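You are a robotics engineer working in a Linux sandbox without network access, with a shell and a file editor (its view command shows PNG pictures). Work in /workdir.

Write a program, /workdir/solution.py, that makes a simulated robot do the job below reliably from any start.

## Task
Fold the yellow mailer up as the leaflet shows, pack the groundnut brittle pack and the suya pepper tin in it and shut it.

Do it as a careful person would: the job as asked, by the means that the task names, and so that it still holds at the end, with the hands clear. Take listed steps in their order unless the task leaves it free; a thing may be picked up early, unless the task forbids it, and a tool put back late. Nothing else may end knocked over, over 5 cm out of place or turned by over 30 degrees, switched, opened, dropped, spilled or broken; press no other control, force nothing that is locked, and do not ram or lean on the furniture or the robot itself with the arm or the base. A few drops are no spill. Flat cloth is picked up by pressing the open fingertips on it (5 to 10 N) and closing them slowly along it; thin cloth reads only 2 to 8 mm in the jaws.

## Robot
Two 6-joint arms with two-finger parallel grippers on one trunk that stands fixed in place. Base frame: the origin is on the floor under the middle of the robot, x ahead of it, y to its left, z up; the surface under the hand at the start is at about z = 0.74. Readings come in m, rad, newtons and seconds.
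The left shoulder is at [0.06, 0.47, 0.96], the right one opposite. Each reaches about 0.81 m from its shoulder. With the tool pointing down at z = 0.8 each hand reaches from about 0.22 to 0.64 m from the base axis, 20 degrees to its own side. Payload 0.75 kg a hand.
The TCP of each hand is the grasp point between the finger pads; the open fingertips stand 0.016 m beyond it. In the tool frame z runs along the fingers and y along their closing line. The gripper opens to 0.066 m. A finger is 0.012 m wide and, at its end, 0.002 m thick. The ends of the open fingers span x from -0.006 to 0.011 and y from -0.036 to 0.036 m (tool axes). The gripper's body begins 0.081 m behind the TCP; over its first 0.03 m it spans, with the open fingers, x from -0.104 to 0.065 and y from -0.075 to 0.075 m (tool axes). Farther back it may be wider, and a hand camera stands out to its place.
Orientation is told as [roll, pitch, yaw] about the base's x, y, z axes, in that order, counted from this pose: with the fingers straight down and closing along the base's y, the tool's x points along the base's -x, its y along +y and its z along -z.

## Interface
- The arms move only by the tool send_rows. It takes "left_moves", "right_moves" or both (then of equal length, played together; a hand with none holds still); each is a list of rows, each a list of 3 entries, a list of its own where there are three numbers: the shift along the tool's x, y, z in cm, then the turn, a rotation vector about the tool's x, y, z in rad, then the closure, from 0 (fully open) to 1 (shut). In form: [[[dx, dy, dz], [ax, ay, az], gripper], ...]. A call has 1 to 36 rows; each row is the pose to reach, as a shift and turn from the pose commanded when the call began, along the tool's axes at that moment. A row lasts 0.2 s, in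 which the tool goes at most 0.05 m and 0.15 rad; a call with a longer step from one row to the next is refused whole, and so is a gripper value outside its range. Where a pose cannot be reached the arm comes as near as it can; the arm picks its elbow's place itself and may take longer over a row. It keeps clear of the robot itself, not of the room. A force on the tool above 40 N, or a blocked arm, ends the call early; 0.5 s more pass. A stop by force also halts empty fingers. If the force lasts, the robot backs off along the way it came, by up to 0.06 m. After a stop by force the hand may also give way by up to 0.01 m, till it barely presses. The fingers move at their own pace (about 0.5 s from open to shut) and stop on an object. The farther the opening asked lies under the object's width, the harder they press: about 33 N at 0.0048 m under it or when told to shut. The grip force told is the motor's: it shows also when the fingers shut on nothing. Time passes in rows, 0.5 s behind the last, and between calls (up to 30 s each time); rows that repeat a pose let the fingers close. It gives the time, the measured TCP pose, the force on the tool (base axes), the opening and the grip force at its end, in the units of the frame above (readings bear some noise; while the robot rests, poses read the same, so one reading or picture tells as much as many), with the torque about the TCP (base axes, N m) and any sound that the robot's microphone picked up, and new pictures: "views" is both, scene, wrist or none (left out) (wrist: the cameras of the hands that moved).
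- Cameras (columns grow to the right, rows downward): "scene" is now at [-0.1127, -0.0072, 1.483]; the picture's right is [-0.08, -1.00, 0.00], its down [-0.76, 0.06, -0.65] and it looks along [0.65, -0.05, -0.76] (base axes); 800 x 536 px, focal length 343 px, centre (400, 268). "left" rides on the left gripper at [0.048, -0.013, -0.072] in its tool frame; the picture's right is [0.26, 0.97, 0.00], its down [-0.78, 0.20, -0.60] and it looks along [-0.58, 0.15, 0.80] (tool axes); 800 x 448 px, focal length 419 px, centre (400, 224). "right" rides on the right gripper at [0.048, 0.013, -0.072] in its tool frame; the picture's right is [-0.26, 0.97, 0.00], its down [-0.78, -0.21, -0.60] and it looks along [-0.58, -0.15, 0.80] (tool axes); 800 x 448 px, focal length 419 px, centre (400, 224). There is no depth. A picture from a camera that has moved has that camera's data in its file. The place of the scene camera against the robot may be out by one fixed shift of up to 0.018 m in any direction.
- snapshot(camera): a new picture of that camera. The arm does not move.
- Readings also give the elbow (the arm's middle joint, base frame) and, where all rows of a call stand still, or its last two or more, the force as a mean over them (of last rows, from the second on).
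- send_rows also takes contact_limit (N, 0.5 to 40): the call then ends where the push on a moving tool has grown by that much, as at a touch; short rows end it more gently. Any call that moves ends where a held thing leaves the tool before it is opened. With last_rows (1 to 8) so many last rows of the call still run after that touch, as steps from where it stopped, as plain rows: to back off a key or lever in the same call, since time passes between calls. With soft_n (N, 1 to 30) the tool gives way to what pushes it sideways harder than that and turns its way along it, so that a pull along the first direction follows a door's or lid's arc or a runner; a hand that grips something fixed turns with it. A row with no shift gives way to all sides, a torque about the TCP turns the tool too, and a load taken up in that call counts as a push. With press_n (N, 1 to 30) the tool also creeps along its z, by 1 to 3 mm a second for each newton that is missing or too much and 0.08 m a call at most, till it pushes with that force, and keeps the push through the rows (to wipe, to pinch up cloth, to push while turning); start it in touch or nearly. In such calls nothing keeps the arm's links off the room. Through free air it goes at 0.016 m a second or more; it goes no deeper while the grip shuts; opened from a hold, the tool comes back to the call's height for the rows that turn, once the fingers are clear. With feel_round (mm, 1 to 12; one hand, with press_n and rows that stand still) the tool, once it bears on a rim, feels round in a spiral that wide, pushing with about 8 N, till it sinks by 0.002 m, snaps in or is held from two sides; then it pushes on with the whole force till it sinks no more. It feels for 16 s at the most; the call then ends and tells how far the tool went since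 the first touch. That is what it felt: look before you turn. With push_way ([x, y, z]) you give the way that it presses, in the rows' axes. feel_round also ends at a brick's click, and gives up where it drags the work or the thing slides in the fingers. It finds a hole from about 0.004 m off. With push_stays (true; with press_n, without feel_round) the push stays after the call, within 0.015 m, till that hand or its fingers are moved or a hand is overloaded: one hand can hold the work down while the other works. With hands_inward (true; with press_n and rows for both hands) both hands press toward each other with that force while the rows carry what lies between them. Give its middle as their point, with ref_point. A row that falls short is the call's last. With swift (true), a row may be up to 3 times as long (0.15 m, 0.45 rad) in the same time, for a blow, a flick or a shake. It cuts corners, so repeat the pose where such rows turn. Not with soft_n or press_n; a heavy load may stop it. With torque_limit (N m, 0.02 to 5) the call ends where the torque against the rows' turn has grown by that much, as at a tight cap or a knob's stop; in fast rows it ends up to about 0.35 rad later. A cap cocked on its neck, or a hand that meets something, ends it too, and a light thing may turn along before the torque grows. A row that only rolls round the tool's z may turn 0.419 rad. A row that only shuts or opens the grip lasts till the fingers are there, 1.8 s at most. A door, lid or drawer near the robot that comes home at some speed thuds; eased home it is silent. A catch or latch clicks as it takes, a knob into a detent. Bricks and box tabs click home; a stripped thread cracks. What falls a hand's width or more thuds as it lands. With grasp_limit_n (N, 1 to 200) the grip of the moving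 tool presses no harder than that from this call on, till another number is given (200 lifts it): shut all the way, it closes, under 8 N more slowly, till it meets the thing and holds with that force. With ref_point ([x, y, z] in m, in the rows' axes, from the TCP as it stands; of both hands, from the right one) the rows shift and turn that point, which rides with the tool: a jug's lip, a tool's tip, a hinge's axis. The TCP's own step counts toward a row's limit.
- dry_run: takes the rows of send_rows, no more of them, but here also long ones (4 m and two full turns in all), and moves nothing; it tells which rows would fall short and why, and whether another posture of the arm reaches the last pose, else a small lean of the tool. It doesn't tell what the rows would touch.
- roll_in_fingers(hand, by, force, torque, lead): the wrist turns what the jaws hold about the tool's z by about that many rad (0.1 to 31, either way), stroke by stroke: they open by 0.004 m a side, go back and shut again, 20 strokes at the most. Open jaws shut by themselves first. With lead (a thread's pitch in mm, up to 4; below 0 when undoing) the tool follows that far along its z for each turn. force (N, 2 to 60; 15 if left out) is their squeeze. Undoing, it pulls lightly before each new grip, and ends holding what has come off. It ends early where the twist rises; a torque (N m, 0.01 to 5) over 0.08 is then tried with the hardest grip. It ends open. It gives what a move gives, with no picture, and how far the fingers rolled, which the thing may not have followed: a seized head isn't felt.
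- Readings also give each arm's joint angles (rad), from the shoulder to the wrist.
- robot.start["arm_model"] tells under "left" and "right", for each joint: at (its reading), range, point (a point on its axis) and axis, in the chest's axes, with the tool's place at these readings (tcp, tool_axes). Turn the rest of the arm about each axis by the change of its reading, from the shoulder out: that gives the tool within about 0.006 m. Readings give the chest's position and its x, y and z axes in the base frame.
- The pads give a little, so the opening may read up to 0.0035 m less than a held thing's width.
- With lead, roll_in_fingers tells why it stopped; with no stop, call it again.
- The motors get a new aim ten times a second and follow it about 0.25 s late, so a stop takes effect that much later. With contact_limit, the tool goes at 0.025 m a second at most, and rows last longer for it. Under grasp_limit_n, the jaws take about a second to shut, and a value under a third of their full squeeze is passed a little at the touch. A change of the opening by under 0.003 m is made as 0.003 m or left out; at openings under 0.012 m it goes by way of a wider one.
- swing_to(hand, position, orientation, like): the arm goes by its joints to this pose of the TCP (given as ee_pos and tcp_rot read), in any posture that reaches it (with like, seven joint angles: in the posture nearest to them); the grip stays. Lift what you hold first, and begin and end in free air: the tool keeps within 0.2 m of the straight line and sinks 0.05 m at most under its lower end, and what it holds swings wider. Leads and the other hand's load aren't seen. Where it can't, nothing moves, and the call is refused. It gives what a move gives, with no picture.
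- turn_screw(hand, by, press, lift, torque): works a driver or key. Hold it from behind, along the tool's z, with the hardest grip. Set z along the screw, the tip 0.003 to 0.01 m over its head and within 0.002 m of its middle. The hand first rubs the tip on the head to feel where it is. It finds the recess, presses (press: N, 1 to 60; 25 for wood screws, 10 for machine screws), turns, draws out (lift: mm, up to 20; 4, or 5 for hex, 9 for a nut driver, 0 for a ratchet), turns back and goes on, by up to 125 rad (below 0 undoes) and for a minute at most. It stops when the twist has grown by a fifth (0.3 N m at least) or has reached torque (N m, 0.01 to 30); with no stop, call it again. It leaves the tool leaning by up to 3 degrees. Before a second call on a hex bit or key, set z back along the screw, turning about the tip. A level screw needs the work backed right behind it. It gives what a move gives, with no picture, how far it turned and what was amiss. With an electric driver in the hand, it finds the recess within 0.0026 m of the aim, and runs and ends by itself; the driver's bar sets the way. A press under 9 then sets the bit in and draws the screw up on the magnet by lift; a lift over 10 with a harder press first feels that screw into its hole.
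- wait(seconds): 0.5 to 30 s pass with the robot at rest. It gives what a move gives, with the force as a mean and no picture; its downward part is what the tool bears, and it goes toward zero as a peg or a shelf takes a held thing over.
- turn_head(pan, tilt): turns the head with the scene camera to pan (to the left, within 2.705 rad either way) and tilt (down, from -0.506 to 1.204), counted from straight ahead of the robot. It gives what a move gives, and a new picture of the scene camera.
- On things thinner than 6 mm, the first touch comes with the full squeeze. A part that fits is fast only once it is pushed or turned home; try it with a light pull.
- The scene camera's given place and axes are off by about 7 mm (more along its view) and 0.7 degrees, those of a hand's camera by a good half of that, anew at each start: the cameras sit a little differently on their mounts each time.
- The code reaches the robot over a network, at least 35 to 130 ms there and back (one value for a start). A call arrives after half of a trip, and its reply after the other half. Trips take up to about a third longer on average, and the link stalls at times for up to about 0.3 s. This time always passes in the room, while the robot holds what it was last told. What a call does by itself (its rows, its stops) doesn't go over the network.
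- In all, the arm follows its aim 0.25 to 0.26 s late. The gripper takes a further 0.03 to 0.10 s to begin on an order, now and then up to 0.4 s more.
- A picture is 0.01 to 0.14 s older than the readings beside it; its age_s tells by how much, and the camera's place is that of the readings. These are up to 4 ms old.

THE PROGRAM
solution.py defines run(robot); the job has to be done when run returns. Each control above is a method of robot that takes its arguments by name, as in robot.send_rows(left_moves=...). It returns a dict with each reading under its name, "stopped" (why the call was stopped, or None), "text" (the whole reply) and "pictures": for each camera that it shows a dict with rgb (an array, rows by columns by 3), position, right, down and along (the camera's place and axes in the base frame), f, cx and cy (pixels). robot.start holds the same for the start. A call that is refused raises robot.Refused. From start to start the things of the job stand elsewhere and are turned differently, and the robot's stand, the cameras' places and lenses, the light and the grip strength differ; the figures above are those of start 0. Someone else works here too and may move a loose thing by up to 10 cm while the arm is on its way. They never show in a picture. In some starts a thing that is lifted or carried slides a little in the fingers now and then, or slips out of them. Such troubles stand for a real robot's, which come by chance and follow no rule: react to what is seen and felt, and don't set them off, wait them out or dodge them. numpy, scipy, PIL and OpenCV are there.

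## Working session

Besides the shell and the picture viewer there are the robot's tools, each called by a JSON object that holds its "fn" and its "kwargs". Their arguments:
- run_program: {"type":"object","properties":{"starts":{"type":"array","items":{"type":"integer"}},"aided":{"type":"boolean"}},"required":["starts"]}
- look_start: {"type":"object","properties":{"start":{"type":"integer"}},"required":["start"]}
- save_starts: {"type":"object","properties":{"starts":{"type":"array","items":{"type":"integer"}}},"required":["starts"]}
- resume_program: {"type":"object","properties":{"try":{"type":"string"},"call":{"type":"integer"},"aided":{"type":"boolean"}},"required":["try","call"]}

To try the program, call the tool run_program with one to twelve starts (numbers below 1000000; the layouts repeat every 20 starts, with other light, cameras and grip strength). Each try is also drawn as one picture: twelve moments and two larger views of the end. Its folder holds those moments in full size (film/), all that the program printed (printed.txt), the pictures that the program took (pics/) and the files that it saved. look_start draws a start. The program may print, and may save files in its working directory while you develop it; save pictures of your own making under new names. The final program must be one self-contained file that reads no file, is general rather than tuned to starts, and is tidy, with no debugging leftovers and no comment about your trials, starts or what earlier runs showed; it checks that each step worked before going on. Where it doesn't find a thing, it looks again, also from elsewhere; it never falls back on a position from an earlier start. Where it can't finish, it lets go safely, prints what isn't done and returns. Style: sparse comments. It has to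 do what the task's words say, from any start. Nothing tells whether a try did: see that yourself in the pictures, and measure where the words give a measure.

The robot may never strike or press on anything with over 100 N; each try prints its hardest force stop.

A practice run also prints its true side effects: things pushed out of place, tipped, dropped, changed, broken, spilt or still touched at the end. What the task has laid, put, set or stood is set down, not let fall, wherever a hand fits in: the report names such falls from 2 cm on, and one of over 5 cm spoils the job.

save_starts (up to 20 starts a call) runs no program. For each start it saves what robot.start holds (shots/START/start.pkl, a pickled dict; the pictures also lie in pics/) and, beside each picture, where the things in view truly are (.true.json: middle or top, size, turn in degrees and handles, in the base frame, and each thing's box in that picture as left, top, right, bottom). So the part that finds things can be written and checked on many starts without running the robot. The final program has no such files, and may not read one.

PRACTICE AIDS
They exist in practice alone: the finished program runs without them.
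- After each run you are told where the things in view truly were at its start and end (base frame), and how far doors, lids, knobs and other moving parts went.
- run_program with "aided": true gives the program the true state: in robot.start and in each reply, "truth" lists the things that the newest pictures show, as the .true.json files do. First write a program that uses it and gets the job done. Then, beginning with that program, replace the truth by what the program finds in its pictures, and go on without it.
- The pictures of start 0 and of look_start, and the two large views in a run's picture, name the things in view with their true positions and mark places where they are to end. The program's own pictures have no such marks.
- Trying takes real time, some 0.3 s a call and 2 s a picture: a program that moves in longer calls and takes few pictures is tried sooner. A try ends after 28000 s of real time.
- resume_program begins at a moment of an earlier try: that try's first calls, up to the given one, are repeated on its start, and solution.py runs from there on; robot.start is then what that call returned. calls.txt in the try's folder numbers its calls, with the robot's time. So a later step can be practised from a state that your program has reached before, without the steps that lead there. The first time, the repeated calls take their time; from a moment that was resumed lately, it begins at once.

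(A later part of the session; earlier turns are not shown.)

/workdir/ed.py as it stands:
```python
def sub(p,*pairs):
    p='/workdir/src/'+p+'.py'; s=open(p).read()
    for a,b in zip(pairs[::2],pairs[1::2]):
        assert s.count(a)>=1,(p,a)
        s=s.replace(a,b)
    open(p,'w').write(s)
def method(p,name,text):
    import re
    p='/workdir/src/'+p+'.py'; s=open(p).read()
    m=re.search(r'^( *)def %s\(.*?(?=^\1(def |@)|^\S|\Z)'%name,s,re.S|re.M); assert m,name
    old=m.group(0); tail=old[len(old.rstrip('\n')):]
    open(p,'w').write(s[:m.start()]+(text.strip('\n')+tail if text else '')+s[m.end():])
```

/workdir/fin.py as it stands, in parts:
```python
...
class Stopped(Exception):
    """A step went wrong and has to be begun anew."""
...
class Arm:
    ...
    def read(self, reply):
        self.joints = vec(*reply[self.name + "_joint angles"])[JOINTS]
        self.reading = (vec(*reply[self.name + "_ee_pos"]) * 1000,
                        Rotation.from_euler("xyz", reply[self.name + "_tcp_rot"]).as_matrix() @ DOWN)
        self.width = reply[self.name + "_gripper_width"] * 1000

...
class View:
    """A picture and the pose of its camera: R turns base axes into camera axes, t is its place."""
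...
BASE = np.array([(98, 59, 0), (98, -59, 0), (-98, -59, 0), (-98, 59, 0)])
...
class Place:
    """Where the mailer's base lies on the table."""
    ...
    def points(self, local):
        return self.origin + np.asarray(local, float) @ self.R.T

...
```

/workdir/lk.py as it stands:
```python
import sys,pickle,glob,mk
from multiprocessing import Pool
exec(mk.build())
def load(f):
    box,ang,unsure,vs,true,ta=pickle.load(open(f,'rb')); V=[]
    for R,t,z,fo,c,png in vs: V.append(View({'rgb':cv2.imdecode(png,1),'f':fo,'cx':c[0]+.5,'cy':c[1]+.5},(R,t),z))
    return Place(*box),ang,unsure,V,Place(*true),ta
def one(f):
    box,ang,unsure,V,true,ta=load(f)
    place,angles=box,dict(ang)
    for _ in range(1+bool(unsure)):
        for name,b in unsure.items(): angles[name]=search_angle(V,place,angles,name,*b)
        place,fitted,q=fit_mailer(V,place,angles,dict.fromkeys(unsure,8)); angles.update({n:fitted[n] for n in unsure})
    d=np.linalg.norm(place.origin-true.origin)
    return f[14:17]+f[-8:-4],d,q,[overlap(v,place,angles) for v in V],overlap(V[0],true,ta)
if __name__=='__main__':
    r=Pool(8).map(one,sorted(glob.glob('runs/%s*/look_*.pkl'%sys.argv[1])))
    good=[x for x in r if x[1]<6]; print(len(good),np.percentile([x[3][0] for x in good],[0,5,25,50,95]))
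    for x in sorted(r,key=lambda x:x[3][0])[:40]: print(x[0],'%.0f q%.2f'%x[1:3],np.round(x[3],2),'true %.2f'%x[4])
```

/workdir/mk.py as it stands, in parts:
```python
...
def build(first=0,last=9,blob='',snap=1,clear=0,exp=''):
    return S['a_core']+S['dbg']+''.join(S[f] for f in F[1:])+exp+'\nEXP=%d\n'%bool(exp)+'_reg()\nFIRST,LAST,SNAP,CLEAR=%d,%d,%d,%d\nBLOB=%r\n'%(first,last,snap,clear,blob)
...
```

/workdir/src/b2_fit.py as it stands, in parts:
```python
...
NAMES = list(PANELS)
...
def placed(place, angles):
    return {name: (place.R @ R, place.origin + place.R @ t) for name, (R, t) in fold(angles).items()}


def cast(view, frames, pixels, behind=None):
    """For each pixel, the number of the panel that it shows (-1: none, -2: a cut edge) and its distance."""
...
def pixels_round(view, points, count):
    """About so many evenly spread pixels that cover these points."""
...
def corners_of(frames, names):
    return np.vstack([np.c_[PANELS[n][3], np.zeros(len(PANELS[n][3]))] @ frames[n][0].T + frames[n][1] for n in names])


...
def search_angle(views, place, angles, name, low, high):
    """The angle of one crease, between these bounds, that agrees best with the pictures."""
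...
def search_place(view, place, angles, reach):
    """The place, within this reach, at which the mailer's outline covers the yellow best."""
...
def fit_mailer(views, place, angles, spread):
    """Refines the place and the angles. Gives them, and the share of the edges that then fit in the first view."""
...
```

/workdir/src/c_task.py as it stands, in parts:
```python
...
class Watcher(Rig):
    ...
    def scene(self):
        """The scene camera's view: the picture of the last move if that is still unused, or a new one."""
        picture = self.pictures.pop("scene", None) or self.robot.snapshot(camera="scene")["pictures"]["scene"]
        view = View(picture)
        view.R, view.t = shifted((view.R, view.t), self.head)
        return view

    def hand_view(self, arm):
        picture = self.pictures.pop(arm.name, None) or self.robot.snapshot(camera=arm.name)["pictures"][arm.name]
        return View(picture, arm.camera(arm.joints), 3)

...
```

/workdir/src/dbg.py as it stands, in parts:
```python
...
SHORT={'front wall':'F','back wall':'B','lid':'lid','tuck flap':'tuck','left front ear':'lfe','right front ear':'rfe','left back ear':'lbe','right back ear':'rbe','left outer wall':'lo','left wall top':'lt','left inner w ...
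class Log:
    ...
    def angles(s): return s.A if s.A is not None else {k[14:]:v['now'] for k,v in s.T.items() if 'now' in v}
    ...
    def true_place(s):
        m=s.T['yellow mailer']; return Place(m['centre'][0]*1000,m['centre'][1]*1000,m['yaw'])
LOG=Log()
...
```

```bash
cd /workdir && cat > lk2.py <<'E'
import sys
A=sys.argv[1:]
from lk import *
ims=[]
for a in A:
    f=glob.glob('runs/%s*%s/look_%s.pkl'%tuple(a.split('_')))[0]; box,ang,unsure,V,true,ta=load(f); v=V[0]
    px=np.stack(np.meshgrid(np.arange(240,560),np.arange(150,390)),-1).reshape(-1,2)
    cov=(cast(v,placed(true,ta),px)[0]!=-1).reshape(240,320); card=v.card[150:390,240:560]; im=v.rgb[150:390,240:560,::-1].copy()
    o=im.copy(); o[cov&(card<0)]=(255,0,0); o[~cov&(card>0)]=(0,0,255); ims.append(np.vstack([im,o]))
cv2.imwrite('m1.png',cv2.resize(np.hstack(ims),None,fx=1.5,fy=1.5))
E
python3 lk2.py 064_102_134 064_103_190 064_107_253
```

```text
(no output)
```

View /workdir/m1.png

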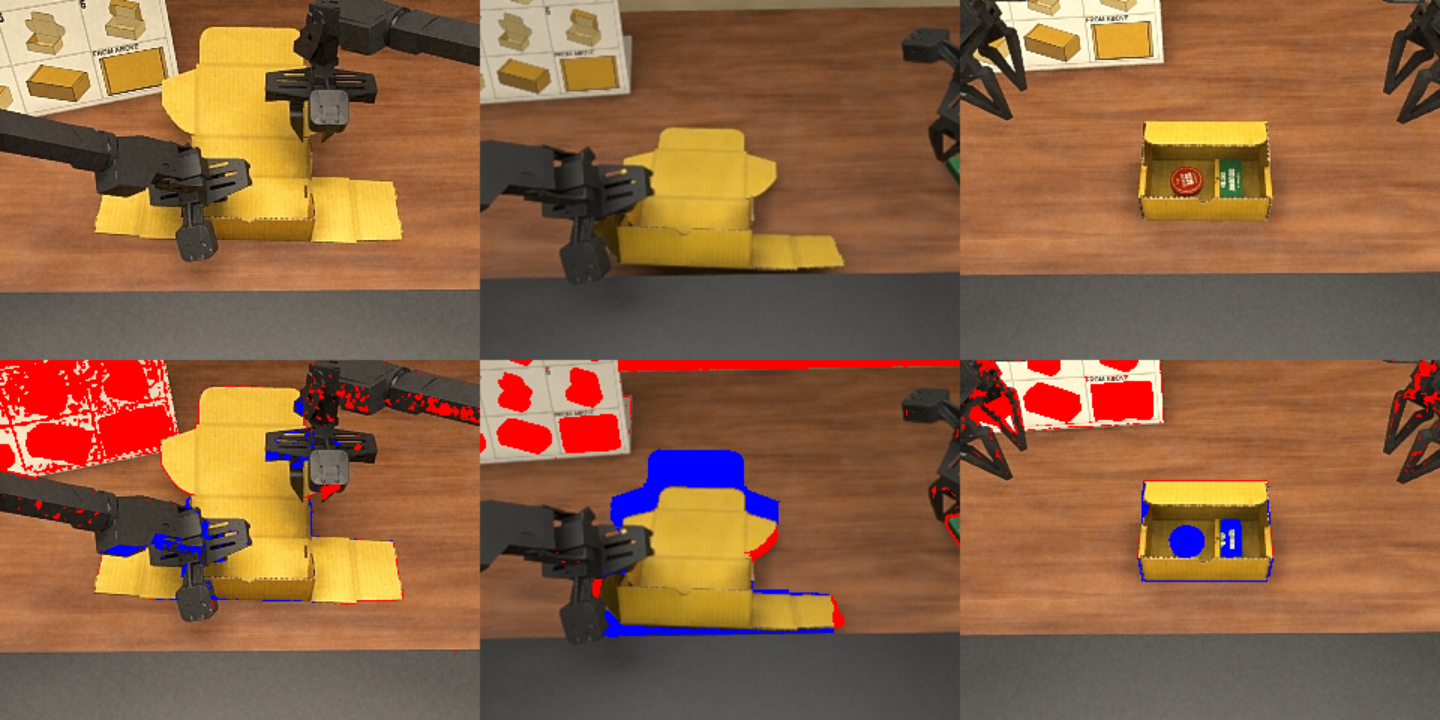

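```bash
cd /workdir && cat > e1.py <<'E'
from ed import *
method('b2_fit','overlap','''
def overlap(view, place, angles):
    """How well the mailer's outline and the yellow in and round it cover each other, from 0 to 1."""
    frames = placed(place, angles)
    corners = corners_of(frames, NAMES)
    pixels = pixels_round(view, np.vstack([corners + 14 * way for way in (X, -X, Y, -Y)]), 12000)
    card, yellow, arms = (image[pixels[:, 1], pixels[:, 0]] for image in (view.card, view.yellow, view.arms))
    covered = cast(view, frames, pixels)[0] != -1
    right, bare, stray = covered & (card > 0), covered & (card < 0) & (arms == 0), ~covered & (card > 0) & (yellow > 0.4 * view.level)
    return right.sum() / ((right | bare | stray).sum() + 50)
''')
s=open('src/b2_fit.py').read()
s+='''

def find_mailer(views, place, angles, unsure):
    """The mailer's place and angles, sought near these first and then farther off; None if nothing fits the pictures."""
    best = (1.2, None)
    for reach, enough in ((0, 1.58), (35, 1.55), (130, 1.2)):
        found, folded = place, dict(angles)
        for attempt in range(1 + bool(unsure) + bool(reach)):
            if reach and attempt < 2:
                found = search_place(views[0], found, folded, 35 if attempt else reach)
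            for name, bounds in unsure.items():
                folded[name] = search_angle(views, found, folded, name, *bounds)
            found, fitted, edges = fit_mailer(views, found, folded, dict.fromkeys(unsure, 8))
            folded.update({name: fitted[name] for name in unsure})
        area = overlap(views[0], found, folded)
        LOG.fit = getattr(LOG, 'fit', '') + 'r%d q%.2f o%.2f ' % (reach, edges, area)  #DBG
        if area > 0.72 and edges + area > best[0]:
            best = edges + area, (found, folded)
        if best[0] > enough:
            break
    return best[1]
'''
open('src/b2_fit.py','w').write(s)
method('c_task','look','''
    def look(self, unsure=None):
        """Finds the mailer anew, and the unsure creases' angles between their bounds. Gives how far it has moved."""
        views = [self.scene()] + [self.hand_view(arm) for arm in self.arms if arm.name in self.pictures]
        before, found = self.box, find_mailer(views, self.box, self.angles, unsure or {})
        LOG.looked(self, found, views, unsure or {})  #DBG
        if not found:
            raise Stopped("the mailer is not to be made out")
        self.box, self.angles = found
        return np.linalg.norm(self.box.points(BASE) - before.points(BASE), axis=1).max()
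''')
method('dbg','looked','''
    def looked(s,job,found,views,unsure):
        t='  look%d %s'%(len(views),s.fit); s.fit=''
        if s.T: a=s.angles(); pickle.dump((job.box.values,job.angles,unsure,[(v.R,v.t,v.zoom,v.f,v.centre,cv2.imencode('.png',v.rgb)[1]) for v in views],s.true_place().values+s.err,a),open('look_%03d.pkl'%job.robot.n,'wb'))
        if not found: return s(t+'NOTHING')
        P,A=found; t+='(%.0f %.0f %.0f) '%tuple(P.values)
        if s.T:
            d=P.values-s.true_place().values-s.err; t+='d(%.1f %.1f %.1f) '%(*(np.r_[d[:2],0]@P.R)[:2],(d[2]+180)%360-180)
        s(t+' '.join('%s=%.0f'%(SHORT[k],A[k])+('/%.0f'%a[k] if s.T else '') for k in unsure))
''')
E
python3 e1.py; cat sm.py; cat > lk.py <<'E'
import sys,pickle,glob,mk,time
from multiprocessing import Pool
exec(mk.build())
def load(f):
    box,ang,unsure,vs,true,ta=pickle.load(open(f,'rb')); V=[]
    for R,t,z,fo,c,png in vs: V.append(View({'rgb':cv2.imdecode(png,1),'f':fo,'cx':c[0]+.5,'cy':c[1]+.5},(R,t),z))
    return Place(*box),ang,unsure,V,Place(*true),ta
def one(f):
    box,ang,unsure,V,true,ta=load(f); LOG.fit=''; t=time.process_time()
    if 'tuck flap' in unsure or 'left lid wing' in unsure:
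        if '064' in f: ang.update({'back wall':90,'front wall':90})
        unsure={'lid':(-20,94),'tuck flap':(-5,115),'left lid wing':(0,92),'right lid wing':(0,92)}
    r=find_mailer(V,box,ang,unsure)
    d=np.linalg.norm(r[0].origin-true.origin) if r else 999
    return f[14:17]+f[-8:-4],d,LOG.fit,' '.join('%s=%.0f/%.0f'%(SHORT[k],r[1][k],ta[k]) for k in unsure) if r else '',time.process_time()-t
if __name__=='__main__':
    r=Pool(2).map(one,sorted(glob.glob('runs/%s*/look_*.pkl'%sys.argv[1])))
    print(np.percentile([float(x[2].split('o')[1][:4]) for x in r if x[1]<6 and len(x[2])<16],[0,2,5,25,50]))
    for x in r:
        if x[1]>6 or len(x[2])>16 or 'lw' in x[3]: print(x[0],'%.0f'%x[1],x[2],x[3],'%.1fs'%x[4])
E
time python3 lk.py 064
```

```text
# sm.py prefix : one line per stage (calls, sequence of steps, stops), for each run with this prefix
import sys,glob,re
KEY={'slide:':'slide','take_up:6':'take','pry_front_ear':'pry','raise_front_wall:18':'spat','crease_front_wall:11':'over','clamp_front_wall:4':'clamp','raise_back_wall:13':'grab','raise_side:1':'rs','roll_side:5':'roll','shift_tray':'shift','fold_wings':'wings','fold_tuck':'tuck','tuck_in':'in'}
for R in sorted(glob.glob('/workdir/runs/%s*'%sys.argv[1])):
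    o=R.split('/')[-1]+' '; seq=[]; last=None
    for l in open(R+'/log.txt'):
        m=re.match(r'\d+ (\w+):(\d+)',l)
        if m:
            f=m.group(1)
            if f!=last and f in('slide','take_up','pry_front_ear','crease_front_wall','clamp_front_wall','raise_back_wall','raise_side','roll_side','shift_tray','fold_wings','fold_tuck','tuck_in','raise_front_wall','seat_tabs'):
                seq.append({'take_up':'T','slide':'S','pry_front_ear':'pry','crease_front_wall':'over','clamp_front_wall':'ears','raise_back_wall':'back','raise_side':'rs','raise_front_wall':'spat','roll_side':'roll','seat_tabs':'seat','shift_tray':'shift','fold_wings':'wings','fold_tuck':'tuck','tuck_in':'in'}[f])
            if f!='nod': last=f
        if l.startswith('STOPPED'): seq.append('[!%s]'%l[8:38].strip())
        if l.startswith('FAILED'): seq.append('FAILED')
        m=re.match(r'== checkpoint (\d+) call (\d+)',l)
        if m: seq.append('|%s@%s'%m.groups())
        m=re.search(r'look\d r(-?\d+) q([\d.]+) \(.*?\) d\((\S+) (\S+) (\S+)\)(.*)',l)
        if m:
            if max(abs(float(m.group(3))),abs(float(m.group(4))))>5 or float(m.group(2))<.72: seq.append('<q%s d%s,%s>'%m.group(2,3,4))
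    print(o+' '.join(seq))
[0.76 0.79 0.86 0.91 0.94]
101_213 1 r0 q0.89 o0.78  lid=31/32 tuck=-2/-1 lw=88/87 rw=90/86 1.3s
101_220 1 r0 q0.94 o0.83  lid=30/31 tuck=42/42 lw=86/86 rw=80/86 1.3s
101_229 0 r0 q0.88 o0.96  lid=71/70 tuck=47/48 lw=77/89 rw=74/89 1.3s
101_238 1 r0 q0.88 o0.96  lid=71/70 tuck=48/48 lw=77/89 rw=77/89 1.2s
101_247 1 r0 q0.89 o0.96  lid=70/70 tuck=47/48 lw=73/89 rw=77/89 1.3s
101_256 0 r0 q0.86 o0.97  lid=70/70 tuck=48/48 lw=76/89 rw=77/89 1.3s
102_228 2 r0 q0.84 o0.76  lid=28/31 tuck=-1/-1 lw=86/86 rw=83/86 1.3s
102_235 2 r0 q0.91 o0.78  lid=27/30 tuck=42/42 lw=89/86 rw=85/85 1.3s
102_244 1 r0 q0.89 o0.96  lid=89/91 tuck=89/88 lw=74/89 rw=74/89 1.3s
103_189 43 r0 q0.61 o0.52 r35 q0.47 o0.87 r130 q0.53 o0.85  B=89/79 lid=-12/-14 lo=70/52 lt=27/31 li=24/70 2.8s
103_190 50 r0 q0.85 o0.84   0.1s
103_198 3 r0 q0.46 o0.78 r35 q0.93 o0.92  B=51/46 lid=-18/-14 lo=42/41 lt=18/33 li=88/74 2.1s
103_199 4 r0 q0.67 o0.87 r35 q0.84 o0.90   0.6s
105_084 2 r0 q0.58 o0.63 r35 q0.76 o0.95  F=63/62 lfe=8/6 rfe=4/0 1.0s
105_250 3 r0 q0.77 o0.76 r35 q0.77 o0.76 r130 q0.77 o0.76  lid=24/26 tuck=-2/-1 lw=82/84 rw=83/84 5.5s
105_257 3 r0 q0.86 o0.81  lid=20/22 tuck=44/44 lw=80/79 rw=79/80 1.3s
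105_266 999 r0 q0.83 o0.61 r35 q0.78 o0.70 r130 q0.78 o0.70   5.6s
105_275 999 r0 q0.38 o0.37 r35 q0.76 o0.60 r130 q0.50 o0.65   5.4s
105_284 999 r0 q0.09 o0.17 r35 q0.43 o0.32 r130 q0.44 o0.56   5.6s
105_285 999 r0 q0.21 o0.15 r35 q0.64 o0.34 r130 q0.48 o0.62   5.6s
105_286 999 r0 q0.18 o0.16 r35 q0.66 o0.34 r130 q0.55 o0.60   5.6s
107_075 2 r0 q0.53 o0.56 r35 q0.78 o0.90  F=63/60 rfe=4/6 lfe=3/0 1.0s
107_246 2 r0 q0.88 o0.80  lid=30/32 tuck=-2/-1 lw=88/86 rw=84/86 1.3s
107_253 3 r0 q0.93 o0.85  lid=29/30 tuck=41/42 lw=87/86 rw=83/85 1.3s
107_262 2 r0 q0.92 o0.97  lid=69/71 tuck=92/102 lw=86/89 rw=87/89 1.3s
107_271 42 r0 q0.31 o0.41 r35 q0.85 o0.74  lid=89/91 tuck=115/88 lw=1/89 rw=89/89 3.4s
107_279 0 r0 q0.87 o0.65 r35 q0.94 o0.98  lid=90/91 tuck=95/88 lw=83/89 rw=76/89 3.6s
108_228 2 r0 q0.84 o0.76  lid=29/32 tuck=-1/-1 lw=88/86 rw=86/86 1.4s
108_235 3 r0 q0.90 o0.81  lid=29/31 tuck=40/41 lw=91/86 rw=83/86 1.3s
108_244 1 r0 q0.77 o0.95  lid=90/92 tuck=83/88 lw=68/89 rw=71/89 1.3s
real	0m52.709s
user	1m36.789s
sys	0m0.936s
```

```bash
cd /workdir && for s in 105 107 101 108; do echo "== $s"; ./lg 064_start$s 330 | grep -B1 -A1 "crease_front_wall:1[01]" | head -4; done; echo; ./lg 064_start102 330 | grep -B5 -A6 "STOP stop" | head -20
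```

```text
== 105
76 crease_front_wall:8 |L p(-25 -128 25) e(-1 1 0) F(1 1 2) w0   
77 crease_front_wall:11 |L p(-21 -38 42) e(3 -24 14) F(6 2 -3) w0 |R p(-17 74 6) e(-2 0 1) F(3 -3 1) w0 STOP stopped in row 26 (right hand): the force on the tool passed its limit at 40 N (the readings are from after the stop); the commanded pose is now the measured one  # M(379 -2 742)y-91 t0 F=108 lfe=5 lt=1 
STOPPED stopped in row 26 (right hand): the force on the tool passed its limit at 40 N (the readings are from after the stop); the commanded pose is now the measured one
--
== 107
67 crease_front_wall:8 |L p(-26 -130 24) e(-2 -1 0) F(0 -0 2) w0  DECK left 13  
68 crease_front_wall:11 |L p(-21 -38 44) e(3 -24 16) F(5 2 -2) w0 |R p(-17 75 7) e(-2 1 3) F(-3 3 -1) w0 STOP stopped in row 25 (right hand): the force on the tool passed its limit at 40 N (the readings are from after the stop); the commanded pose is now the measured one DECK left 14  # M(400 -1 742)y-92 t0 F=71 rt=1 
STOPPED stopped in row 25 (right hand): the force on the tool passed its limit at 40 N (the readings are from after the stop); the commanded pose is now the measured one
--
== 101
63 crease_front_wall:8 |L p(-23 -130 24) e(1 -1 0) F(-0 0 3) w0  DECK left 14  
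64 crease_front_wall:11 |L p(-15 -21 33) e(9 -7 6) F(-1 -7 12) w0 |R p(-17 74 4) e(-2 0 -0) F(4 0 21) w0   # M(354 1 741)y-91 t0 F=142 lfe=-10 rfe=-10 
66 crease_front_wall:16 |L p(-23 -95 100) e(1 1 1) F(1 1 -5) w0   # M(354 1 742)y-91 t0 F=87 lfe=-8 rfe=-2 
== 108
68 crease_front_wall:8 |L p(-25 -131 23) e(-1 -1 0) F(1 1 2) w0  DECK left 13  # M(357 -1 742)y-90 t0 
69 crease_front_wall:11 |L p(-15 -22 31) e(9 -8 3) F(-4 -8 12) w0 |R p(-16 75 5) e(-1 1 1) F(4 -0 20) w0   # M(357 -1 741)y-90 t0 F=141 lfe=-8 rfe=-8 
71 crease_front_wall:16 |L p(-25 -95 100) e(-1 1 1) F(1 0 -5) w0   # M(357 0 742)y-90 t0 F=87 lfe=-10 rfe=-5 

== checkpoint 4 call 68 t 180.0 clicks 0
69 clamp_front_wall:5 |L p(-59 -62 132) e(-0 0 1) F(-6 -4 1) w38   
  look2 r0 q0.97 (358 -4 -88) d(1.0 0.2 -0.4) 
70 clamp_front_wall:7 |L p(-40 -59 60) e(0 1 1) F(-6 -3 2) w38   
71 clamp_front_wall:8 |L p(-35 -59 11) e(0 0 1) F(-6 -3 4) w9   
72 clamp_front_wall:9 |L p(-34 -59 4) e(1 1 -1) F(-1 -2 2) w4 STOP stopped in row 8 (left hand): the force on the tool passed its limit at 40 N (the readings are from after the stop); the commanded pose is now the measured one  # M(357 -6 741)y-88 t0 F=87 
STOPPED stopped in row 8 (left hand): the force on the tool passed its limit at 40 N (the readings are from after the stop); the commanded pose is now the measured one
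73 withdraw:5 |R p(325 -38 191) e(0 0 0) F(1 -1 0) w66   
74 withdraw:9 |R p(325 -38 191) e(0 0 0) F(-0 -1 0) w66   
75 withdraw:12 |R p(326 -38 189) e(1 -1 -1) F(1 -1 2) w66   
76 withdraw:5 |L p(-34 -59 4) e(-0 -0 -0) F(-1 -0 1) w26   # M(357 -6 742)y-88 t0 F=88 
77 withdraw:9 |L p(-52 -60 148) e(-1 0 -2) F(-0 -0 -4) w26   
```

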